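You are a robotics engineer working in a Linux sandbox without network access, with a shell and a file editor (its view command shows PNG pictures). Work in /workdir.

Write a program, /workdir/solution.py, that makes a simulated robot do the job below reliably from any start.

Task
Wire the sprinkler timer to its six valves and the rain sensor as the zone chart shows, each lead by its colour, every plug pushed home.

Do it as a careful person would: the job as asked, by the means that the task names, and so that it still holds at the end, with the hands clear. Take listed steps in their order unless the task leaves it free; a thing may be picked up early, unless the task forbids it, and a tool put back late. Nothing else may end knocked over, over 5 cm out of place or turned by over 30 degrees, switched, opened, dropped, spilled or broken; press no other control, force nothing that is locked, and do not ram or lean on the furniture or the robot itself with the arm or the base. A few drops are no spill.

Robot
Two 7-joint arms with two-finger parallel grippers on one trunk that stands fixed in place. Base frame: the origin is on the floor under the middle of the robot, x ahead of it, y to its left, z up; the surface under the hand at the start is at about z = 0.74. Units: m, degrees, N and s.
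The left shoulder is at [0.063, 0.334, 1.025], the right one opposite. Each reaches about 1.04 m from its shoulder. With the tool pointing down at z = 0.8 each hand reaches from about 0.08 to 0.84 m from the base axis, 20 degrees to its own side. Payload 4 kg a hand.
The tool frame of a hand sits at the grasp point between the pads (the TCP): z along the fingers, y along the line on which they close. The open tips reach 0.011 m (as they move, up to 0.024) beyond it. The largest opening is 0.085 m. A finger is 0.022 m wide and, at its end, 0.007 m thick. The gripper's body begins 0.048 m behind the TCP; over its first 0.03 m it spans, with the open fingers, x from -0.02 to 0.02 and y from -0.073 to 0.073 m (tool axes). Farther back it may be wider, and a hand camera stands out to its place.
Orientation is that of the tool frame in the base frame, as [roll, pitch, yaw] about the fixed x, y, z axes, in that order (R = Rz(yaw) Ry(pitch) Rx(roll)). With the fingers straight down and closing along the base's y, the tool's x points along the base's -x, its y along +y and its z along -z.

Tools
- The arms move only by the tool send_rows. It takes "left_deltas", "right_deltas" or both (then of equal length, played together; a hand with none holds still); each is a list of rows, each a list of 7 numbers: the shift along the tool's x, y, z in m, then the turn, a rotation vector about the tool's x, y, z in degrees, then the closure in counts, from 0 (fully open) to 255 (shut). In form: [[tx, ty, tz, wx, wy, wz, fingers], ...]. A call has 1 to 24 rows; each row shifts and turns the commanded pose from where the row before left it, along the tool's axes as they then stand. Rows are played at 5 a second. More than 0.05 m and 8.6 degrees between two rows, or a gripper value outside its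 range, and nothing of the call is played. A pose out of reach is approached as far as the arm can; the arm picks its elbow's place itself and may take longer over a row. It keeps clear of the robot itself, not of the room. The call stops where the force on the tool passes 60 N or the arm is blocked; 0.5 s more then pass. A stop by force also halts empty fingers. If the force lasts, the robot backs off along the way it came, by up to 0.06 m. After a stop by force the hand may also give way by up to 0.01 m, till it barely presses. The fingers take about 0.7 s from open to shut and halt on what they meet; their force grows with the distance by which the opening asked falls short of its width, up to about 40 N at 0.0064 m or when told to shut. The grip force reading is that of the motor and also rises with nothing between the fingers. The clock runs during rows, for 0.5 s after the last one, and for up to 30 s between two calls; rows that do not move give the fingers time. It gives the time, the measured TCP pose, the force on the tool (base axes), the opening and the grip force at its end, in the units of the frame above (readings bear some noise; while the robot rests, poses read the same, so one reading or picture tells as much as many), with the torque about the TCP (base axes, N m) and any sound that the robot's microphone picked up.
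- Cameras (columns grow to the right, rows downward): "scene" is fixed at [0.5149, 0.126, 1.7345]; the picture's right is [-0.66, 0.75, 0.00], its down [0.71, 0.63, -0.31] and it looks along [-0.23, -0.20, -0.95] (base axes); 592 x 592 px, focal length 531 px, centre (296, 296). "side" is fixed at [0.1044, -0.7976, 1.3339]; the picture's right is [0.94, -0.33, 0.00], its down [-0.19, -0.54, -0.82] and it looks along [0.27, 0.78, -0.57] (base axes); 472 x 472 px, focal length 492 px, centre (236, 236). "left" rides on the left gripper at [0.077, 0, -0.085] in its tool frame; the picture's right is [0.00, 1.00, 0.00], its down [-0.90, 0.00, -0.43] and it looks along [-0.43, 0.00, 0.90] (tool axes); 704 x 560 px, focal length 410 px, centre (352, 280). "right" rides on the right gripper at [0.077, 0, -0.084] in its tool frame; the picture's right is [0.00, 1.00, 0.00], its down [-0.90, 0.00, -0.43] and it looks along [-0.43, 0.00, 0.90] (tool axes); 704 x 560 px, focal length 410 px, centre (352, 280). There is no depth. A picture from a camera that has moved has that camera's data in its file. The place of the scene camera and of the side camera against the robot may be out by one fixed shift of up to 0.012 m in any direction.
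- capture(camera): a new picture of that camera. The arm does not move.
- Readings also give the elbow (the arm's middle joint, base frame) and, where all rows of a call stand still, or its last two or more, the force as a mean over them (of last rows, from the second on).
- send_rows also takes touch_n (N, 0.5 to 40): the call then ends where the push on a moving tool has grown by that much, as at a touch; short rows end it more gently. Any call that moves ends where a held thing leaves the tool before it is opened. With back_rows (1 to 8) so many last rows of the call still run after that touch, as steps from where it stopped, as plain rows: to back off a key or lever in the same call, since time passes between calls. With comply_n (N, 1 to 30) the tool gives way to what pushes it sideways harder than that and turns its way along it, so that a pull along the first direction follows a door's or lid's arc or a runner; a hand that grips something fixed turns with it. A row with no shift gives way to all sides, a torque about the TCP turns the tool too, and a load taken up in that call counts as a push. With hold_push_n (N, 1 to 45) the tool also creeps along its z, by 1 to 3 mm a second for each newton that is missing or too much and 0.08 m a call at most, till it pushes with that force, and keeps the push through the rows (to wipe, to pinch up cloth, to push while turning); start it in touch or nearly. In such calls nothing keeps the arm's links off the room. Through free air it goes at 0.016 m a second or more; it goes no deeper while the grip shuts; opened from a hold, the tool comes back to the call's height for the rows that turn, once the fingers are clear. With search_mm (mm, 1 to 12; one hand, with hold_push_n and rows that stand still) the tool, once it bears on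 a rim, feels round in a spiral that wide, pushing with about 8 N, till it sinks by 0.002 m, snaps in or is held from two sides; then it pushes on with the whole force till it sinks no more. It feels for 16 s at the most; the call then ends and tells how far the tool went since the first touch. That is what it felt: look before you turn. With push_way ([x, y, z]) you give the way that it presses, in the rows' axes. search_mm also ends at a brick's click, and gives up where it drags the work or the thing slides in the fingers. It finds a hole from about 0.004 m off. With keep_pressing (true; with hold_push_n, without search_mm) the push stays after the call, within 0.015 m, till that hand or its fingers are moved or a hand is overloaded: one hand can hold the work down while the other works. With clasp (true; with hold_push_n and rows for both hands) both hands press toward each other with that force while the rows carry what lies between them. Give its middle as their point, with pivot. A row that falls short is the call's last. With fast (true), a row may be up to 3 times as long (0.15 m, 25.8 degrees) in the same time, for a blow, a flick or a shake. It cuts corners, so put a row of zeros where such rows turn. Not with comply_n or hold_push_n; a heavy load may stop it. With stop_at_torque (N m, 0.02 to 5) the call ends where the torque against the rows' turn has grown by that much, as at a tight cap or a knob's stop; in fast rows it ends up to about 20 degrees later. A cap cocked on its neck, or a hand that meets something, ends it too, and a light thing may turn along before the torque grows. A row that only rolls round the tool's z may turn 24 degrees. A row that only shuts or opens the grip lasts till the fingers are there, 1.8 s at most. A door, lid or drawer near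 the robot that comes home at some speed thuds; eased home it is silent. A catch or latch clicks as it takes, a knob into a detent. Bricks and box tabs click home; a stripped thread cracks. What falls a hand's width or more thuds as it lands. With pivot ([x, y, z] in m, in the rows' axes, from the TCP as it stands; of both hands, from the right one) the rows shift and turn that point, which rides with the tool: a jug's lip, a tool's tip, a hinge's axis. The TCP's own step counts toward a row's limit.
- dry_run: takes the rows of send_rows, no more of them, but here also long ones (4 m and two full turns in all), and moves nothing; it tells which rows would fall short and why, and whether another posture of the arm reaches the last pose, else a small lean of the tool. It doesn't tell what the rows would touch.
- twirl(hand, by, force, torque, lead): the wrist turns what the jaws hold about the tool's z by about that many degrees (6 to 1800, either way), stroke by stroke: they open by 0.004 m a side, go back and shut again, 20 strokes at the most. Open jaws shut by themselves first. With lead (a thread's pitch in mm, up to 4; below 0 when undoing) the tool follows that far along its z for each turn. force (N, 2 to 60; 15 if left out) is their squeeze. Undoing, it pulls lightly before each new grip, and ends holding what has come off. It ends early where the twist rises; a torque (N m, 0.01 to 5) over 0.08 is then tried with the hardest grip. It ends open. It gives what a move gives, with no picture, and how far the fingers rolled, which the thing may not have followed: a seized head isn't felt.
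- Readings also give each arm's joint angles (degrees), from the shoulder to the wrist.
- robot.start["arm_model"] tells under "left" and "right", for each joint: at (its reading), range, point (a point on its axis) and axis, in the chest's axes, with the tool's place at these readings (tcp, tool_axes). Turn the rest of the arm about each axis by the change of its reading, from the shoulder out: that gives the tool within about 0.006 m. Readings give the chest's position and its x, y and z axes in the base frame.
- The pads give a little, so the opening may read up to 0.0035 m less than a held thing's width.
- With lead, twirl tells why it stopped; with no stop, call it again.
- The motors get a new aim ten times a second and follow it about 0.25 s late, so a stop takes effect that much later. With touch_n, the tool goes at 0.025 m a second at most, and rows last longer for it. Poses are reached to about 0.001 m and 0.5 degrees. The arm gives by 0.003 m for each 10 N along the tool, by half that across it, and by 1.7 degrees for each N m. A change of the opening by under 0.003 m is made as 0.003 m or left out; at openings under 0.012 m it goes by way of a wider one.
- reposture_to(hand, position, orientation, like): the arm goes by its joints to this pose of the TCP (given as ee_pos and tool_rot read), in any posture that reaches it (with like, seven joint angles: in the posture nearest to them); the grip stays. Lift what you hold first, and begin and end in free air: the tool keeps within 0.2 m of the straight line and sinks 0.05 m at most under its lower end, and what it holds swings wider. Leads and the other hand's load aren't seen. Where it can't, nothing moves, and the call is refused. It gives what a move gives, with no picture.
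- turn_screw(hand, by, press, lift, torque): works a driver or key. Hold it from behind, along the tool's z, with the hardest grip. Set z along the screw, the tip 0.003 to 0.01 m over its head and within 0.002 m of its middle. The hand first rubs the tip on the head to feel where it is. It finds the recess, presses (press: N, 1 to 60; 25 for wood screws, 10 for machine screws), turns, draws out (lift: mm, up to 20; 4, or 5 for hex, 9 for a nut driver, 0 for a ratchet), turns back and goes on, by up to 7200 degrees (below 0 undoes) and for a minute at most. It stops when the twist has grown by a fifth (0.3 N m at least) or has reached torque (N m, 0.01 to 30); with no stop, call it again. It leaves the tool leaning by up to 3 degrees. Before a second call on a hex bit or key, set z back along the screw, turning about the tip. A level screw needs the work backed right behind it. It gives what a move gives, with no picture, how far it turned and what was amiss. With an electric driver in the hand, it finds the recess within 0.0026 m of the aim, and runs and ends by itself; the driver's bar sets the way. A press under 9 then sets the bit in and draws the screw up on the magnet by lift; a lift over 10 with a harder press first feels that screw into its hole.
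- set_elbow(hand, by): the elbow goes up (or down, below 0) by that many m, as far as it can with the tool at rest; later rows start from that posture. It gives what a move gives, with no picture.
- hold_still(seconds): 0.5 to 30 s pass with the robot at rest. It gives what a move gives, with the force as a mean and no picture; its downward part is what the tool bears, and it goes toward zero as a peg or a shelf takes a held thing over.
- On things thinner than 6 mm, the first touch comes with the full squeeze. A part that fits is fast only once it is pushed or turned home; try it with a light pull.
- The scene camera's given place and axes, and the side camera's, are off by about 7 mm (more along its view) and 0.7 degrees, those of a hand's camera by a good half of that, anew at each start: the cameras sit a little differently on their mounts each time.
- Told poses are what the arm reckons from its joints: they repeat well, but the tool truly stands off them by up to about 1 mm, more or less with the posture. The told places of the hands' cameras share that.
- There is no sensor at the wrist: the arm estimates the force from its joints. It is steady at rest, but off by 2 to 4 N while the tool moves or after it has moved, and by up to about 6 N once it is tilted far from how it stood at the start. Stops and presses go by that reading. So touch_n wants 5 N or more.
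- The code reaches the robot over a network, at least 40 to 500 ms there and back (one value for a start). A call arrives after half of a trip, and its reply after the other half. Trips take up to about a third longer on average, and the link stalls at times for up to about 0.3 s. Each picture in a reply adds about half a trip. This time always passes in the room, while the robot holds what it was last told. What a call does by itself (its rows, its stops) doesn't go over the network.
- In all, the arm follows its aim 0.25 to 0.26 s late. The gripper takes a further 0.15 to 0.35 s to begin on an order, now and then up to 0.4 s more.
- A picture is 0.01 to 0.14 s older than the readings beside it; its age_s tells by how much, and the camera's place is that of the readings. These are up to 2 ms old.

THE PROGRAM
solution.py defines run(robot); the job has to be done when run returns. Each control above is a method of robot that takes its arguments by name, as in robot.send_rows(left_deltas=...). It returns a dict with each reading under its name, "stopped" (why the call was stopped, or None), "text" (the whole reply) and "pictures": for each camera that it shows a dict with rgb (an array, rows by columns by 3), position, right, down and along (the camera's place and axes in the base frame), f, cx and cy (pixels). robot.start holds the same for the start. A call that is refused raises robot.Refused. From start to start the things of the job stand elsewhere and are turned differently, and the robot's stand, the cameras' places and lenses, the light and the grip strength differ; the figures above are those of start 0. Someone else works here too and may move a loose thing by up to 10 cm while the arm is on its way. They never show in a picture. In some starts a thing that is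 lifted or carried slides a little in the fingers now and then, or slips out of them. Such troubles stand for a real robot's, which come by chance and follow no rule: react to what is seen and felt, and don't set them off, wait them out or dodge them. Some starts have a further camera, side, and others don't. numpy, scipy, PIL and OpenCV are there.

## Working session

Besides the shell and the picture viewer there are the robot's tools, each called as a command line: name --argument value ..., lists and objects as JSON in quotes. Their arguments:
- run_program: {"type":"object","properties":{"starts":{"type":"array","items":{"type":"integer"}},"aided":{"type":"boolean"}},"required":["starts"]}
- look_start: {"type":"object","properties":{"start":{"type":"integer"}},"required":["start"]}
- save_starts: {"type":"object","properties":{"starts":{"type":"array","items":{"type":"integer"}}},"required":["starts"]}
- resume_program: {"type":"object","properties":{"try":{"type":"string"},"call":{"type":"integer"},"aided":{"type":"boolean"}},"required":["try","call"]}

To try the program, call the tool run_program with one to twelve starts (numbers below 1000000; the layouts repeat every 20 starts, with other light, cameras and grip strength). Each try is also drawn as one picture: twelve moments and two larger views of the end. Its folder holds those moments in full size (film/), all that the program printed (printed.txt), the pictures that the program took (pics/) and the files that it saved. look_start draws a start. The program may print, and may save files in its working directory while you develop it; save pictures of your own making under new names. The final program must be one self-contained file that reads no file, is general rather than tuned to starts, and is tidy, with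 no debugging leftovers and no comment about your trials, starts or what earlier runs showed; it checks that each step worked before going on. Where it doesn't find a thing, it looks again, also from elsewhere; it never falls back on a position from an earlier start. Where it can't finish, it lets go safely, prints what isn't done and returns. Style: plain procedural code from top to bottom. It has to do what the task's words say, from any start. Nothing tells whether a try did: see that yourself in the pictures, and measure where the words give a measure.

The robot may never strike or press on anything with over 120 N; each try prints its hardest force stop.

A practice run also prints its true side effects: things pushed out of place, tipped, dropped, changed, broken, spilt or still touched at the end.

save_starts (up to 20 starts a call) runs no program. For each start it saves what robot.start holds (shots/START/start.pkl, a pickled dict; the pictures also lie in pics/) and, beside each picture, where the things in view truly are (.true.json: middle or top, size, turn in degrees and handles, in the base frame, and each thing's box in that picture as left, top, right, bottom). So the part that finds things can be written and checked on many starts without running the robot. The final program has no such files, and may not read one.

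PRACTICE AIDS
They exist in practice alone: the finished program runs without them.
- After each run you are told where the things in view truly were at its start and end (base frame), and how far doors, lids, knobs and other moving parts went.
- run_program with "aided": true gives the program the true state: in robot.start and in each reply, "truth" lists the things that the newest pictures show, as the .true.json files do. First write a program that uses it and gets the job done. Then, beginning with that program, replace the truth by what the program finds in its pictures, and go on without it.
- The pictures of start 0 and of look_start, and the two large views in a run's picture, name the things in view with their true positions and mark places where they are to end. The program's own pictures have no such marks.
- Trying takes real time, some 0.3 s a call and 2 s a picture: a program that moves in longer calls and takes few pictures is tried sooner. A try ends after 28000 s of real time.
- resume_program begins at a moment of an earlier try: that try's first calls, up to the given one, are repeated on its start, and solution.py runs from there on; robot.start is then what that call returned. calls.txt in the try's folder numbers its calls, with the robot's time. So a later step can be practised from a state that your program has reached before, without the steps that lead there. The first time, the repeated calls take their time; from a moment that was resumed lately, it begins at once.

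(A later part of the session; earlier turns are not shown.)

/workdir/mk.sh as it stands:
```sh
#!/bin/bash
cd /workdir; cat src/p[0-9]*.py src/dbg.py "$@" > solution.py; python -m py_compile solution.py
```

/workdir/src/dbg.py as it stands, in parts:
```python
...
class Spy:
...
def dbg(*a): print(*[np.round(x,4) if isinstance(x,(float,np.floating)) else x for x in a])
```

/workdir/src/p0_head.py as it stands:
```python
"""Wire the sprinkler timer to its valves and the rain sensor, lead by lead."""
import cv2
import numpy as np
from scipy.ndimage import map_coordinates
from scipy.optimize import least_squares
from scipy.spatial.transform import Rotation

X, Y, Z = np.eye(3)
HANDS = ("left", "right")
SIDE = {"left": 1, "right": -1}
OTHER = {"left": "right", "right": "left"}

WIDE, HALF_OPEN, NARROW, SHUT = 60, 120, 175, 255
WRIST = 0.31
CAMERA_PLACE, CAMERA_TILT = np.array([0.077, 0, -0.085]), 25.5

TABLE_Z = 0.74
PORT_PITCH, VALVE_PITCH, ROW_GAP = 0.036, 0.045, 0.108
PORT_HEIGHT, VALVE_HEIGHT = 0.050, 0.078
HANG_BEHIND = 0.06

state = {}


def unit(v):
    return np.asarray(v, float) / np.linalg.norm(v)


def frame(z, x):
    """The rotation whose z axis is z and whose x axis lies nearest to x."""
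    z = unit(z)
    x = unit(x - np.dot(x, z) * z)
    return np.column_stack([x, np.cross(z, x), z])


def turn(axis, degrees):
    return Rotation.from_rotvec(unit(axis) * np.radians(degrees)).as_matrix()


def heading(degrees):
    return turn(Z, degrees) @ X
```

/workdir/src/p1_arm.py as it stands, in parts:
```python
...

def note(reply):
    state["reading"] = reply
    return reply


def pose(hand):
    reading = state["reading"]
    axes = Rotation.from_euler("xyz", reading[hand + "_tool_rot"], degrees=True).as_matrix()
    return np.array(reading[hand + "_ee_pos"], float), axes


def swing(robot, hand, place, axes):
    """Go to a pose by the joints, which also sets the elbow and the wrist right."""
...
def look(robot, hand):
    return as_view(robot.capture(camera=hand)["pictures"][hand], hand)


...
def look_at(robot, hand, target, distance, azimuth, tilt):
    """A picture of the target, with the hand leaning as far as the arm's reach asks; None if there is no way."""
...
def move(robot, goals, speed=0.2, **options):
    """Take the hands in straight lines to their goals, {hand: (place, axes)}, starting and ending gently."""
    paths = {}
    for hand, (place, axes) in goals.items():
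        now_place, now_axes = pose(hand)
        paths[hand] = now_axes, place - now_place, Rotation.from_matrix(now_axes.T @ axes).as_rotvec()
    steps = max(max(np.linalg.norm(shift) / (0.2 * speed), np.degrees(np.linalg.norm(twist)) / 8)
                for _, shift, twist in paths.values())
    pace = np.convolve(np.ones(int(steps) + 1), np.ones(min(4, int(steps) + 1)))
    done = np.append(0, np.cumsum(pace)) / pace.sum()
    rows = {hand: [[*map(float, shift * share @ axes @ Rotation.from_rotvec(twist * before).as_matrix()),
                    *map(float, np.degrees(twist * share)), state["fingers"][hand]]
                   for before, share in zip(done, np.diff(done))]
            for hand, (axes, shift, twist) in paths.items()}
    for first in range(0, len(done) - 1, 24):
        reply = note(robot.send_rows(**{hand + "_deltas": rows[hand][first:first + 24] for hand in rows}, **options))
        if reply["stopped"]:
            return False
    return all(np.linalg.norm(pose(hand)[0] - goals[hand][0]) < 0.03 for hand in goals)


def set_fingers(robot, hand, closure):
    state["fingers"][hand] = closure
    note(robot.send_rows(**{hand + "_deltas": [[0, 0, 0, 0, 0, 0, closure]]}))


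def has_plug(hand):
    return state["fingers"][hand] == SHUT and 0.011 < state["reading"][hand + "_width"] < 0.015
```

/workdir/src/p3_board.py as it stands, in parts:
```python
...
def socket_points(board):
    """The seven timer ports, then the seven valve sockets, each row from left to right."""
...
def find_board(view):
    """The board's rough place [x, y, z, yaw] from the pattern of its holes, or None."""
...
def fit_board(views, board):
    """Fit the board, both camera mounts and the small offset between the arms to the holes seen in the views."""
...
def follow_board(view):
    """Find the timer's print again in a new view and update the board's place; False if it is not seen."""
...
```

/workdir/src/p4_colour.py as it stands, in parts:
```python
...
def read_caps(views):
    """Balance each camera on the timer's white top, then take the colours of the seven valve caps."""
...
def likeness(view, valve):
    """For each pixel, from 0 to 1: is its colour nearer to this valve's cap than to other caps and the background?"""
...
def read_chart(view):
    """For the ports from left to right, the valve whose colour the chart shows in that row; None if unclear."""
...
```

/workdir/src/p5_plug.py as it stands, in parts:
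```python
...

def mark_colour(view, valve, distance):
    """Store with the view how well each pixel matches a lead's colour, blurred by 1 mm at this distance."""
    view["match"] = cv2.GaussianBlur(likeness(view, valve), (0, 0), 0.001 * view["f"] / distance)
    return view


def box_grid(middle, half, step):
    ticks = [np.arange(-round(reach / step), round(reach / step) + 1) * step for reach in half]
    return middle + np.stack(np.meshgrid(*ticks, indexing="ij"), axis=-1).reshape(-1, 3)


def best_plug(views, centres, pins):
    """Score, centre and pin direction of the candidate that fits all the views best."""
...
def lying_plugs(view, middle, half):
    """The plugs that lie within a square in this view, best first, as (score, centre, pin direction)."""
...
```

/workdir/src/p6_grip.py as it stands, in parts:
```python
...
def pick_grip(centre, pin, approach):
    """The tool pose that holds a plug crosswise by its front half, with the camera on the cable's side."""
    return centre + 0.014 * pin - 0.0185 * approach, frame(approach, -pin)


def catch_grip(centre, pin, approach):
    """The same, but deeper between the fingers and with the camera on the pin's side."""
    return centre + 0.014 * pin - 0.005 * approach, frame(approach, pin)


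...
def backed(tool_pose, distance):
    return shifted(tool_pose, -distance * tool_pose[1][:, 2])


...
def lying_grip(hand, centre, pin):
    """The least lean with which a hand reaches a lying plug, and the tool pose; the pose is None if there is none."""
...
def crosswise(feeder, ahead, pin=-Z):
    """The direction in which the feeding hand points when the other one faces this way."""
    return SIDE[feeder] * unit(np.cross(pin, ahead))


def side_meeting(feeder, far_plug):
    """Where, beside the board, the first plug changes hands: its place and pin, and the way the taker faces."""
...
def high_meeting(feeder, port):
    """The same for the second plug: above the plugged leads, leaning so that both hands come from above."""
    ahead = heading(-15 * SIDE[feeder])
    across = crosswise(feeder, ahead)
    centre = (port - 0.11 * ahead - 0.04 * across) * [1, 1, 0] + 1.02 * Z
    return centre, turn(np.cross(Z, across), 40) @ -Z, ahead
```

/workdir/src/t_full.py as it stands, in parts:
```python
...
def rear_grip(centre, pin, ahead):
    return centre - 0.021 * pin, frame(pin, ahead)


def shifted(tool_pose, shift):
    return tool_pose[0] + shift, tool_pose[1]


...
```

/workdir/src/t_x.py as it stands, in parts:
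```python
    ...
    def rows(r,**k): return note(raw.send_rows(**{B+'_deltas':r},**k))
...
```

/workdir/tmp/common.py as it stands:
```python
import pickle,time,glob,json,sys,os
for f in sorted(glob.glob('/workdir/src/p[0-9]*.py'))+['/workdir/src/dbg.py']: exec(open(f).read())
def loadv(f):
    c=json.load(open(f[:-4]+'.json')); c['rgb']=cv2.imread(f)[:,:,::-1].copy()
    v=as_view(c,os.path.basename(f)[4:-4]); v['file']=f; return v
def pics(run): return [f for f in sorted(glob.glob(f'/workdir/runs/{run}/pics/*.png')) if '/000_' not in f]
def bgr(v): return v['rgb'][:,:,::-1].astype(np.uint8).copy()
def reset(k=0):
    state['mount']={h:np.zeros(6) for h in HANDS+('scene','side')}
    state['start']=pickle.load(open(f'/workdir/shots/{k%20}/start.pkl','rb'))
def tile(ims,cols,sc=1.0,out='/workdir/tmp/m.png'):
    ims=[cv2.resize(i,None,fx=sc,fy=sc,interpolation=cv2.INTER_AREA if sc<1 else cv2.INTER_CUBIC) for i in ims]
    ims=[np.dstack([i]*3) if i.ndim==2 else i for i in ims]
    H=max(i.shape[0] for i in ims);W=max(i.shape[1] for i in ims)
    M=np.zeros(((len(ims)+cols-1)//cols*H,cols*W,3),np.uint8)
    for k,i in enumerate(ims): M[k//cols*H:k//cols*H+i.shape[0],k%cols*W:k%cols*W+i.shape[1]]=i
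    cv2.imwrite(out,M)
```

View /workdir/tmp/m.png

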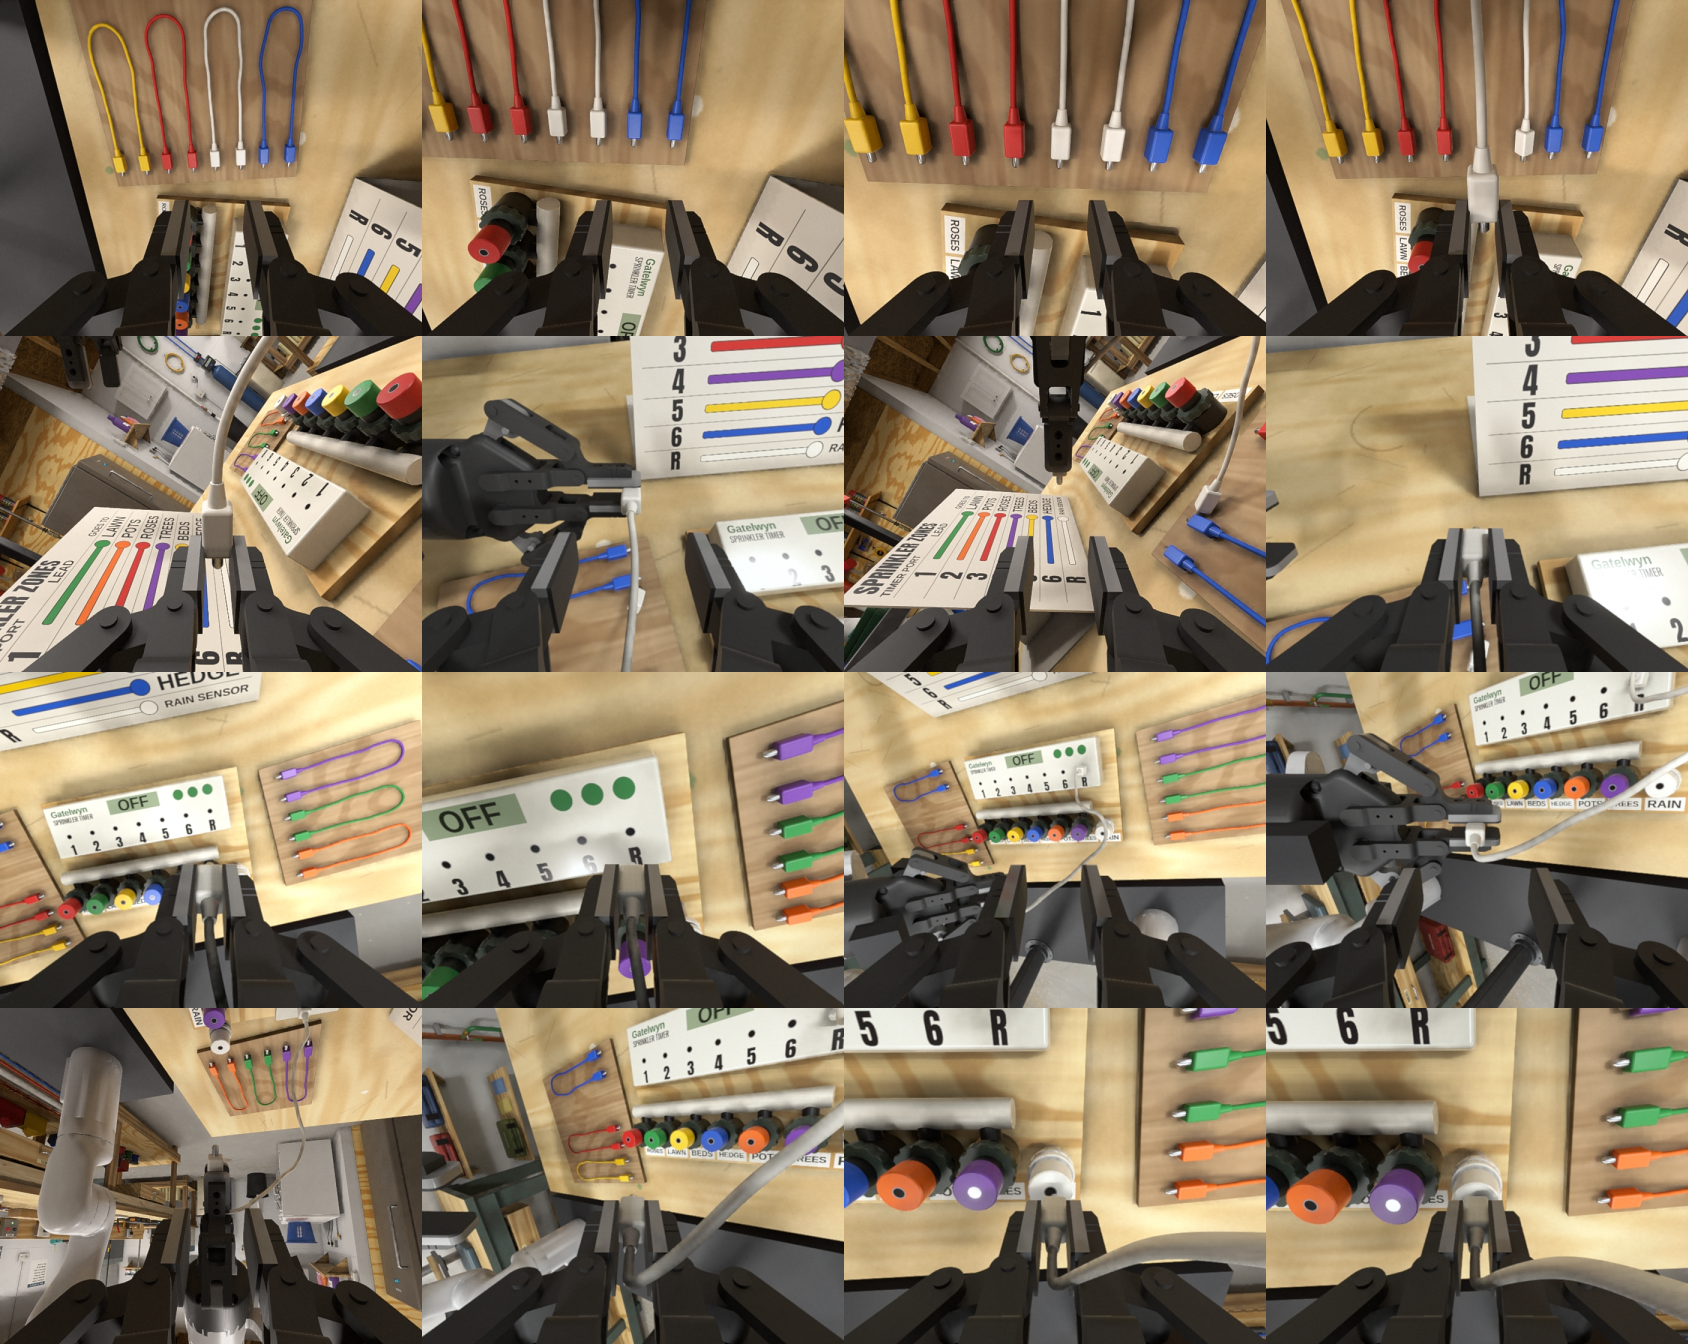

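```bash
cd /workdir && cp -r src src_013 && python - <<'EOF'
import re
def sub(f,a,b,n=1):
    s=open(f).read(); assert a in s,(f,a); open(f,'w').write(s.replace(a,b) if n==0 else s.replace(a,b,n))
sub('src/p1_arm.py','''def note(reply):
    state["reading"] = reply
    return reply
''','''def note(reply):
    state["reading"] = reply
    return reply


def heard(sound):
    return any(line.startswith("heard") and sound in line for line in state["reading"]["text"].splitlines())
''')
sub('src/p1_arm.py','''    for first in range(0, len(done) - 1, 24):
        reply = note(robot.send_rows(**{hand + "_deltas": rows[hand][first:first + 24] for hand in rows}, **options))
        if reply["stopped"]:
            return False
''','''    held = sum(map(has_plug, HANDS))
    for first in range(0, len(done) - 1, 24):
        reply = note(robot.send_rows(**{hand + "_deltas": rows[hand][first:first + 24] for hand in rows}, **options))
        if reply["stopped"]:
            return sum(map(has_plug, HANDS)) < held and move(robot, goals, speed, **options)
''')
sub('src/p5_plug.py','''def box_grid(''','''def mark_change(view, before):
    """Store with the view how much each pixel differs from an earlier picture taken from the same place."""
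    now, then = (np.log(cv2.GaussianBlur(each["rgb"], (0, 0), 1) + 15) for each in (view, before))
    change = np.abs(now - then - np.median(now - then, axis=(0, 1))).max(axis=2)
    view["match"] = cv2.GaussianBlur(np.clip((change - 0.04) / 0.1, 0, 1), (0, 0), 1.5)
    return view


def box_grid(''')
sub('src/p5_plug.py','''def mark_colour(view, valve, distance):
    """Store with the view how well each pixel matches a lead's colour, blurred by 1 mm at this distance."""
    view["match"] = cv2.GaussianBlur(likeness(view, valve), (0, 0), 0.001 * view["f"] / distance)
    return view
''','''def mark_colour(view, valve, distance):
    """The view with a map of how well each pixel matches a lead's colour, blurred by 1 mm at this distance."""
    return dict(view, match=cv2.GaussianBlur(likeness(view, valve), (0, 0), 0.001 * view["f"] / distance))
''')
sub('src/p5_plug.py','''    """Store with the view how much each pixel differs from an earlier picture taken from the same place."""''','''    """The view with a map of how much each pixel differs from an earlier picture taken from the same place."""''')
sub('src/p5_plug.py','''    view["match"] = cv2.GaussianBlur(np.clip((change - 0.04) / 0.1, 0, 1), (0, 0), 1.5)
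    return view
''','''    return dict(view, match=cv2.GaussianBlur(np.clip((change - 0.04) / 0.1, 0, 1), (0, 0), 1.5))
''')
open('src/p5_plug.py','a').write('''

def hanging_plug(view, before, valve, guess, ahead):
    """Where a plug hangs, near the guess and in the upright plane along ahead; None if it is not seen there."""
    centres = guess + box_grid(0, (0.05, 0, 0.03), 0.001) @ frame(Z, ahead).T
    pins = [unit(lean * ahead - Z) for lean in (-0.15, -0.07, 0, 0.07, 0.15)]
    for marked in (mark_change(view, before), mark_colour(view, valve, 0.2)):
        score, centre, _ = best_plug([marked], centres, pins)
        dbg("DANGLE", score, centre, None if centre is None else (centre - guess) @ frame(Z, ahead) * 1000)
        if score > 0.8:
            return centre
    return None
''')
sub('src/p0_head.py','''HANG_BEHIND = 0.06
''','''LYING_HEIGHT, SEATED_HEIGHT = 0.0155, 0.012
HANG_BEHIND = 0.06
''')
EOF
cat > src/p7_steps.py <<'EOF'

# ---------------------------------------------------------------- looking round

def rise(robot, hand, height):
    place, axes = pose(hand)
    return place[2] > height - 0.01 or move(robot, {hand: (np.append(place[:2], height), axes)}, 0.15)


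def park(robot, hand):
    rise(robot, hand, 1.03)
    rest = np.array([0.42, 0.36 * SIDE[hand], 1.08])
    return np.linalg.norm(pose(hand)[0] - rest) < 0.01 or swing(robot, hand, rest, frame(-Z, X))


def survey(robot, target, distance):
    """Find the board near a target, measure it and both cameras, and take the colours of the valve caps."""
    state["mount"] = {hand: np.zeros(6) for hand in HANDS}
    park(robot, "right")
    first = look_at(robot, "left", target, 0.42, 180, 25)
    board = find_board(first) if first else None
    if board is None:
        return False
    views = []
    for hand in HANDS:
        park(robot, OTHER[hand])
        views += [look_at(robot, hand, board[:3] + 0.06 * Z, distance, azimuth, 25) for azimuth in (-90, 0, 90)]
    upright, views = views[1], [first] + [view for view in views if view]
    if upright is None or not fit_board(views, board):
        return False
    state["face"] = upright, state["board"]["left"]
    read_caps(views)
    dbg("BOARD", state["board"], state["mount"])
    return True


def find_chart(robot):
    """The valve for each port as the chart behind the board shows it, or None."""
    for aside, distance, tilt in ((0, 0.42, 50), (0.08, 0.46, 55), (-0.08, 0.46, 45), (0, 0.52, 60), (0, 0.36, 40)):
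        for hand in ("right", "left"):
            park(robot, OTHER[hand])
            view = look_at(robot, hand, state["board"][hand][:3] + [0.26, aside, 0.11], distance, 180, tilt)
            chart = view and read_chart(view)
            dbg("CHART", chart)
            if chart:
                return chart
    return None


def overview(robot, hand, spot=(0, 0.3, 0.26)):
    """A picture of the table on this hand's side of the board, from a spot given as (ahead, outward, up)."""
    rise(robot, hand, 1.0)
    swing(robot, hand, state["board"][hand][:3] + np.multiply(spot, [1, SIDE[hand], 1]), frame(-Z, SIDE[hand] * Y))
    set_fingers(robot, hand, NARROW)
    return look(robot, hand)


def plugs_beside(view, valve):
    """The plugs in this valve's colour that an overview shows on its side of the board."""
    middle = state["board"][view["hand"]][:3] + [0, 0.33 * SIDE[view["hand"]], LYING_HEIGHT]
    return lying_plugs(mark_colour(view, valve, 0.35), middle, 0.22)


def plan_leads(robot, chart):
    """The leads in working order: side by side, from far to near, each picked up by the hand on its side."""
    seen = {}
    for hand in HANDS:
        park(robot, OTHER[hand])
        view = overview(robot, hand)
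        seen[hand] = [plugs_beside(view, valve) for valve in range(7)]
    leads = []
    for port, valve in enumerate(chart):
        feeder = max(HANDS, key=lambda hand: sum(plug[0] for plug in seen[hand][valve]))
        dbg("PLAN", valve, feeder, {hand: [round(float(plug[0]), 2) for plug in seen[hand][valve]] for hand in HANDS})
        leads.append({"port": port, "valve": valve, "feeder": feeder, "taker": OTHER[feeder], "plugged": [],
                      "distance": max((plug[1][0] for plug in seen[feeder][valve]), default=0)})
    return sorted(leads, key=lambda lead: (SIDE[lead["feeder"]], -lead["distance"]))


# ---------------------------------------------------------------- pushing a plug home

def seat_of(lead, end):
    """Where the middle of a plug is when it is home in the lead's port or valve."""
    index = lead["port"] if end == "port" else 7 + lead["valve"]
    return socket_points(state["board"][lead["taker"]])[index] + SEATED_HEIGHT * Z


def aim_offsets():
    """Offsets in tool axes that cover the ground round a socket, likeliest first."""
    lattice = [0.003 * np.array([i + j / 2, 0.8 * j, 0]) for i in range(-4, 5) for j in range(-2, 3)]
    return sorted(lattice, key=lambda offset: np.hypot(offset[0], 1.3 * offset[1]))[:21]


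def press(robot, hand, lowest):
    """Press down in short, yielding steps till the plug snaps home, bears on the rim, or is stuck."""
    step = {hand + "_deltas": [[0, 0, 0.002, 0, 0, 0, SHUT]], "comply_n": 3}
    idle, touched = state["reading"][hand + "_contact_force"][2], None
    while has_plug(hand) and pose(hand)[0][2] > lowest:
        push = note(robot.send_rows(**step))[hand + "_contact_force"][2] - idle
        height = pose(hand)[0][2]
        if heard("snap"):
            note(robot.send_rows(**step))
            return "home"
        if push > 50 or state["reading"]["stopped"]:
            break
        if touched is None and push > 5:
            touched = height, push
        elif touched and touched[1] + 7 < push < 26 and touched[0] - height < 0.00007 * (push - touched[1]):
            return "rim"
    return "stuck"


def insert(robot, lead, end, ahead):
    """Feel for the socket with the taker's plug, push it home, let go and rise."""
    taker = lead["taker"]
    place, axes = rear_grip(seat_of(lead, end), -Z, ahead)
    move(robot, {taker: (place + 0.05 * Z, axes)}, 0.1)
    outcomes = []
    for offset in aim_offsets():
        aim = place + axes @ offset
        move(robot, {taker: (aim + 0.022 * Z, axes)}, 0.06)
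        dbg("AIM", offset * 1000, (pose(taker)[0] - aim) * 1000, look(robot, taker) and "")
        move(robot, {taker: (aim + 0.016 * Z, axes)}, 0.04)
        outcomes.append(press(robot, taker, place[2] - 0.012))
        dbg("SEAT", end, outcomes, (pose(taker)[0] - place) @ axes * 1000)
        if outcomes[-1] == "home":
            lead["plugged"].append(end)
            set_fingers(robot, taker, NARROW)
            move(robot, {taker: shifted(pose(taker), 0.04 * Z)}, 0.06)
            break
        move(robot, {taker: (aim + 0.024 * Z, axes)}, 0.06)
        if outcomes.count("stuck") == 3 or not has_plug(taker):
            break
    move(robot, {taker: (np.append(place[:2], 1.0), axes)}, 0.15)
    return end in lead["plugged"]


# ---------------------------------------------------------------- the steps for one lead

def find_lead(robot, lead):
    """The lead's lying plugs, looked for from several spots and on both sides of the board."""
    for feeder in (lead["feeder"], lead["taker"]):
        park(robot, OTHER[feeder])
        for spot in ((0, 0.3, 0.26), (0.08, 0.2, 0.3), (-0.08, 0.22, 0.3), (0, 0.42, 0.32)):
            plugs = plugs_beside(overview(robot, feeder, spot), lead["valve"])
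            dbg("PLUGS", plugs)
            if plugs:
                lead.update(feeder=feeder, taker=OTHER[feeder])
                return plugs
    return []


def pick(robot, lead):
    """The feeder finds the lead and lifts one plug crosswise, while the taker comes near."""
    for hand in (lead["feeder"], lead["taker"]):
        if state["fingers"][hand] == SHUT:
            set_fingers(robot, hand, NARROW)
            move(robot, {hand: backed(pose(hand), 0.06)})
    plugs = find_lead(robot, lead)
    if not plugs:
        return False
    feeder, taker, side = lead["feeder"], lead["taker"], SIDE[lead["feeder"]]
    plugs.sort(key=lambda plug: lying_grip(feeder, *plug[1:])[0] + plug[1][0])
    _, centre, pin = plugs[0]
    grip = lying_grip(feeder, centre, pin)[1]
    lead["meeting"] = side_meeting(feeder, plugs[-1][1])
    if grip is None or lead["meeting"] is None:
        return False
    move(robot, {feeder: shifted(grip, 0.12 * Z + 0.07 * side * np.cross(Z, pin))})
    swing(robot, taker, *shifted(rear_grip(*lead["meeting"]), -0.24 * side * Y + 0.14 * Z))
    views = [mark_colour(look(robot, feeder), lead["valve"], 0.22)]
    move(robot, {feeder: shifted(grip, 0.07 * Z)})
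    views.append(mark_colour(look(robot, feeder), lead["valve"], 0.2))
    plugs = lying_plugs(views[1], centre, 0.016)
    if not plugs:
        return False
    _, centre, pin = plugs[0]
    score, found, _ = best_plug(views, box_grid(centre, (0.008, 0.008, 0.014), 0.001), [pin])
    dbg("NEAR", plugs[0], "STEREO", score, (found - centre) * 1000)
    grip = lying_grip(feeder, found if score > 0.7 and abs(found[2] - centre[2]) > 0.0055 else centre, pin)[1]
    if grip is None:
        return False
    move(robot, {feeder: shifted(grip, 0.018 * Z)})
    move(robot, {feeder: grip}, 0.03, touch_n=14)
    set_fingers(robot, feeder, SHUT)
    if not has_plug(feeder):
        return False
    move(robot, {feeder: shifted(pose(feeder), 0.125 * Z - 0.02 * pin)}, 0.12)
    dbg(look(robot, feeder) and "")
    return has_plug(feeder)


def hand_over(robot, lead, centre, pin, ahead):
    """The taker grips the feeder's plug from behind; then the feeder lets go and draws back."""
    feeder, taker = lead["feeder"], lead["taker"]
    grip = shifted(rear_grip(centre, pin, ahead), (state["board"][taker] - state["board"][feeder])[:3])
    state["fingers"][taker] = 100
    move(robot, {taker: backed(grip, 0.06)})
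    if not has_plug(feeder):
        return False
    move(robot, {taker: grip}, 0.06)
    set_fingers(robot, taker, SHUT)
    if not has_plug(taker):
        set_fingers(robot, taker, 100)
        move(robot, {taker: backed(grip, 0.06)}, 0.06)
        return False
    set_fingers(robot, feeder, NARROW)
    move(robot, {feeder: backed(pose(feeder), 0.11)}, 0.12)
    dbg(look(robot, taker) and "")
    return has_plug(taker)


def first_handover(robot, lead):
    centre, pin, ahead = lead["meeting"]
    move(robot, {lead["feeder"]: pick_grip(centre, pin, crosswise(lead["feeder"], ahead))}, 0.12)
    move(robot, {lead["taker"]: shifted(backed(rear_grip(centre, pin, ahead), 0.06), 0.09 * Z)})
    return hand_over(robot, lead, centre, pin, ahead)


def catch(robot, lead):
    """The taker lifts the lead till its other plug hangs free, and the feeder takes that plug crosswise."""
    feeder, taker = lead["feeder"], lead["taker"]
    centre, pin, ahead = lead["meeting"]
    across, holding = crosswise(feeder, ahead), rear_grip(centre, pin, ahead)
    guess = centre - HANG_BEHIND * ahead - 0.011 * Z
    state["fingers"][feeder] = 0
    move(robot, {feeder: shifted(backed(catch_grip(guess, -Z, across), 0.11), 0.075 * Z)})
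    move(robot, {taker: shifted(holding, 0.125 * Z)}, 0.06)
    before = look(robot, feeder)
    move(robot, {taker: shifted(holding, 0.168 * Z)}, 0.005)
    move(robot, {taker: shifted(holding, 0.28 * Z)}, 0.05)
    found = hanging_plug(look(robot, feeder), before, lead["valve"], guess, ahead)
    if found is None or not has_plug(taker):
        return False
    grip = catch_grip(found - 0.001 * Z, -Z, across)
    move(robot, {feeder: backed(grip, 0.06)}, 0.1)
    move(robot, {feeder: grip}, 0.08)
    set_fingers(robot, feeder, SHUT)
    dbg(look(robot, feeder) and "")
    if not has_plug(feeder):
        set_fingers(robot, feeder, 0)
        move(robot, {feeder: backed(grip, 0.11)}, 0.1)
    return has_plug(feeder)


def sight_board(robot, lead, end, ahead, others):
    """The taker looks down at the timer from over a socket, from further spots if need be."""
    height = {"port": 0.24, "valve": 0.17}[end]
    for aside, tilt in ((0, 12), (0.04, 20), (-0.04, 20)):
        over = seat_of(lead, end) + height * Z + aside * np.cross(Z, ahead)
        move(robot, {lead["taker"]: rear_grip(over, turn(np.cross(ahead, Z), tilt) @ -Z, ahead), **others}, 0.1)
        if follow_board(look(robot, lead["taker"])):
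            return True
    return False


def plug_port(robot, lead):
    """Both hands carry the lead over the board, and the taker pushes its plug into the timer."""
    feeder, taker = lead["feeder"], lead["taker"]
    centre, pin, ahead = lead["high"] = high_meeting(feeder, seat_of(lead, "port"))
    holding = catch_grip(centre, pin, crosswise(feeder, ahead, pin))
    place, axes = pose(feeder)
    if place[2] < holding[0][2] - 0.05:
        move(robot, {feeder: (np.append(place[:2], holding[0][2]), turn(axes[:, 1], 40) @ axes)}, 0.1)
    if not sight_board(robot, lead, "port", ahead, {feeder: shifted(holding, -0.02 * ahead)}):
        return False
    move(robot, {taker: rear_grip(seat_of(lead, "port") + 0.11 * Z, -Z, ahead), feeder: holding}, 0.1)
    return has_plug(feeder) and has_plug(taker) and insert(robot, lead, "port", ahead)


def second_handover(robot, lead):
    centre, pin, ahead = lead["high"]
    taker, across = lead["taker"], crosswise(lead["feeder"], ahead)
    state["fingers"][taker] = NARROW
    move(robot, {taker: rear_grip(seat_of(lead, "port") + 0.06 * across + 0.3 * Z, pin - Z, ahead)})
    move(robot, {taker: backed(rear_grip(centre, pin, ahead), 0.11)})
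    if not hand_over(robot, lead, centre, pin, ahead):
        return False
    move(robot, {lead["feeder"]: shifted(pose(lead["feeder"]), 0.14 * SIDE[lead["feeder"]] * Y)})
    return True


def plug_valve(robot, lead):
    ahead = heading(state["board"][lead["taker"]][3])
    return sight_board(robot, lead, "valve", ahead, {}) and insert(robot, lead, "valve", ahead)


def next_step(lead, last):
    """What to do next, going by what the hands hold and what is plugged in."""
    feeding, taking = has_plug(lead["feeder"]), has_plug(lead["taker"])
    if taking:
        return plug_valve if lead["plugged"] else plug_port if feeding else catch
    if feeding:
        return first_handover if last in (pick, first_handover) else second_handover if "high" in lead else None
    return None if lead["plugged"] else pick


def wire(robot, lead):
    """Plug in both ends of one lead, going on from whatever state a failed step leaves."""
    step, failures = None, 0
    while len(lead["plugged"]) < 2 and failures < 5:
        step = next_step(lead, step)
        dbg("--", step and step.__name__)
        if step is None:
            return False
        if not step(robot, lead):
            dbg("FAILED", step.__name__)
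            failures += 1
    return len(lead["plugged"]) == 2
EOF
cat > src/t_run.py <<'EOF'

def run(robot):
    robot=Spy(robot)
    state.update(start=robot.start, reading=robot.start, fingers={h:0 for h in HANDS})
    assert survey(robot,np.array([0.43,-0.04,0.80]),0.31)
    for lead in plan_leads(robot,find_chart(robot)):
        state['colour']=['red','green','yellow','blue','orange','purple','white'][lead['valve']]
        print('==== LEAD',state['colour'])
        if not wire(robot,lead):
            print('GAVE UP'); break
    state['colour']=None
    for h in HANDS: park(robot,h)
    c=state['board']['left'][:3]+0.08*Z
    for az,tilt in ((0,30),(180,30),(0,5)): look_at(robot,'left',c,0.38,az,tilt)
    park(robot,'left')
    print((' '*100+'\n')*40)
EOF
./mk.sh src/t_run.py && python - <<'EOF'
exec(open('/workdir/tmp/common.py').read())
print(np.array(aim_offsets())[:,:2]*1000)
EOF
```

```text
[[ 0.   0. ]
 [-3.   0. ]
 [ 3.   0. ]
 [-1.5  2.4]
 [-1.5 -2.4]
 [ 1.5  2.4]
 [ 1.5 -2.4]
 [-4.5  2.4]
 [-4.5 -2.4]
 [ 4.5  2.4]
 [ 4.5 -2.4]
 [-6.   0. ]
 [ 6.   0. ]
 [ 0.   4.8]
 [ 0.  -4.8]
 [-3.   4.8]
 [-3.  -4.8]
 [ 3.   4.8]
 [ 3.  -4.8]
 [-7.5  2.4]
 [-7.5 -2.4]]
```

run_program --starts '[101,102,103,104]' --aided true

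```text
start 101: the program ran to its end; ended at 1169 s after 711 calls; force stops 0; side effects: none; picture: runs/017_start101/film.png
truly, at the start (base frame, m): orange lead middle [0.292, -0.44, 0.752]; orange plug middle [0.271, -0.339, 0.755], turned -160.0 degrees; orange plug middle [0.307, -0.338, 0.755], turned -53.0 degrees; yellow lead middle [0.285, 0.253, 0.752]; yellow plug middle [0.259, 0.154, 0.755], turned -111.0 degrees; yellow plug middle [0.295, 0.151, 0.755], turned -71.0 degrees; red lead middle [0.353, 0.247, 0.752]; red plug middle [0.327, 0.149, 0.755], turned -54.0 degrees; red plug middle [0.363, 0.146, 0.755], turned -87.0 degrees; white lead middle [0.421, 0.242, 0.752]; white plug middle [0.395, 0.143, 0.755], turned -77.0 degrees; white plug middle [0.43, 0.14, 0.755], turned -35.0 degrees; green lead middle [0.36, -0.437, 0.752]; green plug middle [0.339, -0.338, 0.755], turned -75.0 degrees; green plug middle [0.375, -0.337, 0.755], turned 4.0 degrees; blue lead middle [0.489, 0.236, 0.752]
truly, at the end (base frame, m): orange lead middle [0.345, -0.079, 0.834]; orange plug middle [0.323, -0.152, 0.833], turned 93.0 degrees; orange plug middle [0.427, -0.032, 0.802], turned 105.0 degrees; yellow lead middle [0.37, -0.126, 0.903]; yellow plug middle [0.431, -0.14, 0.802], turned 75.0 degrees; yellow plug middle [0.321, -0.062, 0.832], turned 91.0 degrees; red lead middle [0.345, -0.052, 0.868]; red plug middle [0.428, -0.068, 0.803], turned 75.0 degrees; red plug middle [0.317, 0.027, 0.83], turned 92.0 degrees; white lead middle [0.383, -0.275, 0.833]; white plug middle [0.434, -0.212, 0.802], turned 77.0 degrees; white plug middle [0.327, -0.243, 0.83], turned 91.0 degrees; green lead middle [0.358, 0.045, 0.844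]; green plug middle [0.426, 0.004, 0.802], turned 102.0 degrees; green plug middle [0.319, -0.018, 0.83], turned 94.0 degrees; blue lead middle [0.365, -0.18, 0.896]

start 102: the program ran to its end; ended at 1207 s after 670 calls; force stops 0; side effects: none; picture: runs/017_start102/film.png
truly, at the start (base frame, m): orange lead middle [0.304, -0.488, 0.752]; orange plug middle [0.282, -0.389, 0.755], turned -159.0 degrees; orange plug middle [0.318, -0.387, 0.755], turned -52.0 degrees; yellow lead middle [0.263, 0.189, 0.752]; yellow plug middle [0.252, 0.088, 0.755], turned -102.0 degrees; yellow plug middle [0.288, 0.09, 0.755], turned -62.0 degrees; red lead middle [0.331, 0.194, 0.752]; red plug middle [0.32, 0.092, 0.755], turned -46.0 degrees; red plug middle [0.356, 0.095, 0.755], turned -79.0 degrees; white lead middle [0.399, 0.199, 0.752]; white plug middle [0.388, 0.097, 0.755], turned -68.0 degrees; white plug middle [0.423, 0.099, 0.755], turned -26.0 degrees; green lead middle [0.372, -0.485, 0.752]; green plug middle [0.35, -0.386, 0.755], turned -74.0 degrees; green plug middle [0.386, -0.384, 0.755], turned 4.0 degrees; blue lead middle [0.467, 0.203, 0.752]
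truly, at the end (base frame, m): orange lead middle [0.365, -0.126, 0.84]; orange plug middle [0.329, -0.181, 0.833], turned 83.0 degrees; orange plug middle [0.446, -0.071, 0.802], turned 106.0 degrees; yellow lead middle [0.373, -0.166, 0.898]; yellow plug middle [0.438, -0.179, 0.802], turned 75.0 degrees; yellow plug middle [0.336, -0.09, 0.83], turned 86.0 degrees; red lead middle [0.353, -0.084, 0.849]; red plug middle [0.443, -0.107, 0.802], turned 75.0 degrees; red plug middle [0.342, -0.001, 0.83], turned 85.0 degrees; white lead middle [0.39, -0.303, 0.891]; white plug middle [0.433, -0.251, 0.802], turned 76.0 degrees; white plug middle [0.323, -0.27, 0.83], turned 86.0 degrees; green lead middle [0.382, 0.011, 0.847]; green plug middle [0.448, -0.035, 0.802], turned 101.0 degrees; green plug middle [0.339, -0.046, 0.83], turned 87.0 degrees; blue lead middle [0.363, -0.219, 0.857]

start 103: the program ran to its end; ended at 1324 s after 674 calls; force stops 0; side effects: none; picture: runs/017_start103/film.png
truly, at the start (base frame, m): orange lead middle [0.324, -0.483, 0.752]; orange plug middle [0.294, -0.385, 0.755], turned -155.0 degrees; orange plug middle [0.33, -0.381, 0.755], turned -48.0 degrees; yellow lead middle [0.251, 0.197, 0.752]; yellow plug middle [0.234, 0.097, 0.755], turned -105.0 degrees; yellow plug middle [0.27, 0.097, 0.755], turned -65.0 degrees; red lead middle [0.319, 0.199, 0.752]; red plug middle [0.302, 0.098, 0.755], turned -49.0 degrees; red plug middle [0.338, 0.098, 0.755], turned -82.0 degrees; white lead middle [0.387, 0.2, 0.752]; white plug middle [0.37, 0.099, 0.755], turned -71.0 degrees; white plug middle [0.406, 0.099, 0.755], turned -30.0 degrees; green lead middle [0.391, -0.475, 0.752]; green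 plug middle [0.362, -0.377, 0.755], turned -70.0 degrees; green plug middle [0.398, -0.373, 0.755], turned 9.0 degrees; blue lead middle [0.455, 0.2, 0.752]
truly, at the end (base frame, m): orange lead middle [0.354, -0.126, 0.839]; orange plug middle [0.317, -0.18, 0.831], turned 84.0 degrees; orange plug middle [0.432, -0.07, 0.802], turned 106.0 degrees; yellow lead middle [0.36, -0.165, 0.897]; yellow plug middle [0.425, -0.178, 0.803], turned 75.0 degrees; yellow plug middle [0.323, -0.09, 0.83], turned 86.0 degrees; red lead middle [0.344, -0.082, 0.863]; red plug middle [0.429, -0.105, 0.803], turned 75.0 degrees; red plug middle [0.328, 0.0, 0.83], turned 86.0 degrees; white lead middle [0.38, -0.299, 0.895]; white plug middle [0.421, -0.25, 0.802], turned 76.0 degrees; white plug middle [0.312, -0.269, 0.834], turned 88.0 degrees; green lead middle [0.37, 0.012, 0.845]; green plug middle [0.434, -0.034, 0.803], turned 101.0 degrees; green plug middle [0.325, -0.045, 0.83], turned 89.0 degrees; blue lead middle [0.339, -0.223, 0.841]

start 104: the program ran to its end; ended at 1156 s after 691 calls; force stops 0; side effects: none; picture: runs/017_start104/film.png
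truly, at the start (base frame, m): orange lead middle [0.309, -0.339, 0.752]; orange plug middle [0.279, -0.241, 0.755], turned -155.0 degrees; orange plug middle [0.315, -0.237, 0.755], turned -48.0 degrees; yellow lead middle [0.28, 0.35, 0.752]; yellow plug middle [0.256, 0.251, 0.755], turned -109.0 degrees; yellow plug middle [0.292, 0.249, 0.755], turned -69.0 degrees; red lead middle [0.348, 0.347, 0.752]; red plug middle [0.324, 0.247, 0.755], turned -53.0 degrees; red plug middle [0.36, 0.245, 0.755], turned -86.0 degrees; white lead middle [0.416, 0.343, 0.752]; white plug middle [0.392, 0.243, 0.755], turned -75.0 degrees; white plug middle [0.428, 0.241, 0.755], turned -34.0 degrees; green lead middle [0.376, -0.331, 0.752]; green plug middle [0.347, -0.233, 0.755], turned -70.0 degrees; green plug middle [0.383, -0.229, 0.755], turned 9.0 degrees; blue lead middle [0.484, 0.338, 0.752]
truly, at the end (base frame, m): orange lead middle [0.361, 0.017, 0.834]; orange plug middle [0.33, -0.039, 0.83], turned 88.0 degrees; orange plug middle [0.439, 0.077, 0.802], turned 108.0 degrees; yellow lead middle [0.363, 0.001, 0.869]; yellow plug middle [0.331, 0.052, 0.831], turned 89.0 degrees; yellow plug middle [0.438, -0.031, 0.802], turned 74.0 degrees; red lead middle [0.349, 0.059, 0.848]; red plug middle [0.439, 0.041, 0.803], turned 75.0 degrees; red plug middle [0.332, 0.141, 0.831], turned 89.0 degrees; white lead middle [0.398, -0.158, 0.892]; white plug middle [0.438, -0.103, 0.802], turned 77.0 degrees; white plug middle [0.329, -0.129, 0.83], turned 89.0 degrees; green lead middle [0.381, 0.161, 0.866]; green plug middle [0.44, 0.113, 0.803], turned 102.0 degrees; green plug middle [0.331, 0.096, 0.831], turned 91.0 degrees; blue lead middle [0.363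, -0.075, 0.883]
```

```bash
cd /workdir && cat > tmp/sumry.sh <<'EOF'
#!/bin/bash
# summary of a dev run
for d in "$@"; do echo "== $d"; grep -E "LEAD|SEAT|FAILED|GAVE|DANGLE|REFUSED|stopped|CHART|INHAND \[\(|Trace|Error|NOT|INSPECT" $d/printed.txt | awk '/INHAND/{sub(/.*INHAND/,""); gsub(/\.0/,""); gsub(/[ \047]/,""); last=$0; next} {if($1=="SEAT") printf "%s  | %s\n", substr($0,1,100), last; else print substr($0,1,150)}'; done
EOF
chmod +x tmp/sumry.sh; tmp/sumry.sh runs/017_start10[13]; grep -h PLAN runs/017*/printed.txt
```

```text
== runs/017_start101
CHART None
CHART [1, 4, 0, 5, 2, 3, 6]
==== LEAD purple
DANGLE 0.9325 [ 0.4434 -0.3348  0.878 ] [-1. -0. -6.]
SEAT port ['home'] [ 0.3442  0.3696 -1.5066]  | 
SEAT valve ['home'] [-0.8866  0.769   2.1934]  | 
==== LEAD green
DANGLE 0.9296 [ 0.3904 -0.3336  0.892 ] [-1. -0.  8.]
SEAT port ['home'] [-0.66   -0.0623 -0.0066]  | [(l,[-0,0,21]),(r,[-14,0,9])]
SEAT valve ['home'] [-0.0072  0.3019 -0.3066]  | [(l,[-0,-0,22])]
==== LEAD orange
DANGLE 0.886 [ 0.3883 -0.3211  0.874 ] [-11.   0. -10.]
SEAT port ['home'] [ 0.0893 -0.0488 -0.7066]  | [(r,[-13,1,1]),(l,[-1,-0,22])]
SEAT valve ['home'] [-0.6526  1.7533  5.3934]  | [(l,[-1,1,25])]
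==== LEAD blue
DANGLE 0.9973 [0.4942 0.1341 0.886 ] [-5. -0.  2.]
SEAT port ['home'] [ 0.4608 -0.9526  0.2302]  | [(l,[-1,1,25])]
SEAT valve ['home'] [ 0.4271 -1.4441  6.3302]  | [(l,[-1,1,25])]
==== LEAD white
DANGLE 0.9866 [0.4282 0.1379 0.878 ] [-2.  0. -6.]
SEAT port ['home'] [ 0.499  -0.5289  2.6302]  | [(r,[-1,-0,19]),(l,[-18,-0,8])]
FAILED second_handover
SEAT valve ['rim'] [ -0.1216   0.1105 -10.4698]  | [(r,[-4,0,23])]
SEAT valve ['rim', 'rim'] [ -3.7099  -0.3066 -10.5698]  | [(r,[-4,0,22])]
SEAT valve ['rim', 'rim', 'home'] [ 2.8996 -0.4914 -1.0698]  | [(r,[-3,-0,22])]
==== LEAD red
DANGLE 0.991 [0.3602 0.1457 0.88  ] [-2.  0. -4.]
SEAT port ['home'] [ 0.1997 -0.8384  0.8302]  | [(r,[-2,0,20]),(l,[-16,0,8])]
SEAT valve ['home'] [ 0.7977 -0.6033 -2.0698]  | [(r,[-2,-0,23])]
==== LEAD yellow
DANGLE 0.9963 [0.3515 0.1495 0.889 ] [-1.  0.  5.]
SEAT port ['home'] [-0.3432 -0.7569  0.8302]  | [(r,[-1,1,20]),(l,[-16,-0,8])]
SEAT valve ['home'] [ 0.5905 -1.3626  0.3302]  | [(r,[-2,1,20])]
== runs/017_start103
CHART [1, 4, 0, 5, 2, 3, 6]
==== LEAD purple
DANGLE 0.8285 [ 0.461  -0.3616  0.884 ] [-5. -0.  0.]
SEAT port ['home'] [ 0.1939 -0.3537  0.1756]  | 
SEAT valve ['home'] [ 0.8455  0.704  -9.3244]  | 
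==== LEAD green
DANGLE 0.7595 [ 0.3917 -0.3683  0.891 ] [-6. -0.  7.]
DANGLE 0.9518 [ 0.3925 -0.3689  0.891 ] [-5. -0.  7.]
SEAT port ['home'] [ 1.0301 -0.2523  0.1756]  | [(l,[-1,-0,20]),(r,[-14,1,7])]
SEAT valve ['home'] [-0.5248  0.3262 -1.1244]  | [(l,[1,-0,20])]
==== LEAD orange
DANGLE 0.7988 [ 0.3679 -0.3441  0.872 ] [-29.   0. -12.]
DANGLE 0.9292 [ 0.3687 -0.3448  0.875 ] [-28.   0.  -9.]
SEAT port ['home'] [ 0.5174 -0.3143  0.1756]  | [(r,[-13,-0,2]),(l,[-1,-0,20])]
SEAT valve ['home'] [ 0.5858  0.7295 -2.5244]  | [(l,[-1,-1,22])]
==== LEAD blue
DANGLE 0.998 [0.4764 0.0983 0.887 ] [2. 0. 3.]
SEAT port ['home'] [0.6749 0.325  0.6277]  | [(l,[-1,-1,22])]
SEAT valve ['home'] [-0.4012  0.4355  1.2277]  | [(l,[-1,-1,22])]
==== LEAD white
DANGLE 0.9751 [0.4034 0.096  0.879 ] [-2. -0. -5.]
SEAT port ['home'] [1.1279 0.9002 0.3277]  | [(r,[-1,1,20]),(l,[-17,-0,8])]
SEAT valve ['home'] [ 0.9451 -0.1783  0.6277]  | [(r,[-0,0,19])]
==== LEAD red
DANGLE 0.9972 [0.3384 0.0965 0.881 ] [ 1. -0. -3.]
SEAT port ['home'] [ 0.0008  0.383  -0.1723]  | [(r,[1,1,20]),(l,[-17,-0,8])]
SEAT valve ['home'] [ 0.1295  0.629  -1.6723]  | [(r,[-1,1,22])]
==== LEAD yellow
DANGLE 0.9989 [0.3187 0.1026 0.887 ] [-2.  0.  3.]
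SEAT port ['home'] [ 0.6929  0.3483 -1.0723]  | [(r,[-0,1,21]),(l,[-17,-1,7])]
SEAT valve ['home'] [0.4304 0.2913 1.9277]  | [(r,[-0,1,19])]
PLAN 1 right {'left': [], 'right': [0.95, 0.93]}
PLAN 4 right {'left': [], 'right': [0.96, 0.94]}
PLAN 0 left {'left': [0.97, 0.94], 'right': []}
PLAN 5 right {'left': [], 'right': [0.96, 0.94]}
PLAN 2 left {'left': [0.99, 0.97], 'right': []}
PLAN 3 left {'left': [0.93, 0.92], 'right': []}
PLAN 6 left {'left': [0.94, 0.93], 'right': []}
PLAN 1 right {'left': [], 'right': [0.97, 0.96]}
PLAN 4 right {'left': [], 'right': [0.97, 0.97]}
PLAN 0 left {'left': [0.98, 0.97], 'right': []}
PLAN 5 right {'left': [], 'right': [0.98, 0.95]}
PLAN 2 left {'left': [0.98, 0.97], 'right': []}
PLAN 3 left {'left': [0.97, 0.92], 'right': []}
PLAN 6 left {'left': [0.97, 0.92], 'right': []}
PLAN 1 right {'left': [], 'right': [0.97, 0.94]}
PLAN 4 right {'left': [], 'right': [0.97, 0.96]}
PLAN 0 left {'left': [0.97, 0.94], 'right': []}
PLAN 5 right {'left': [], 'right': [0.95, 0.94]}
PLAN 2 left {'left': [0.98, 0.97], 'right': []}
PLAN 3 left {'left': [0.97, 0.91], 'right': []}
PLAN 6 left {'left': [0.96, 0.9], 'right': []}
PLAN 1 right {'left': [], 'right': [0.95, 0.92]}
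PLAN 4 right {'left': [], 'right': [0.97, 0.96]}
PLAN 0 left {'left': [0.98, 0.96], 'right': []}
PLAN 5 right {'left': [], 'right': [0.97, 0.95]}
PLAN 2 left {'left': [0.99, 0.98], 'right': []}
PLAN 3 left {'left': [0.98, 0.96], 'right': []}
PLAN 6 left {'left': [0.94, 0.93], 'right': []}
```

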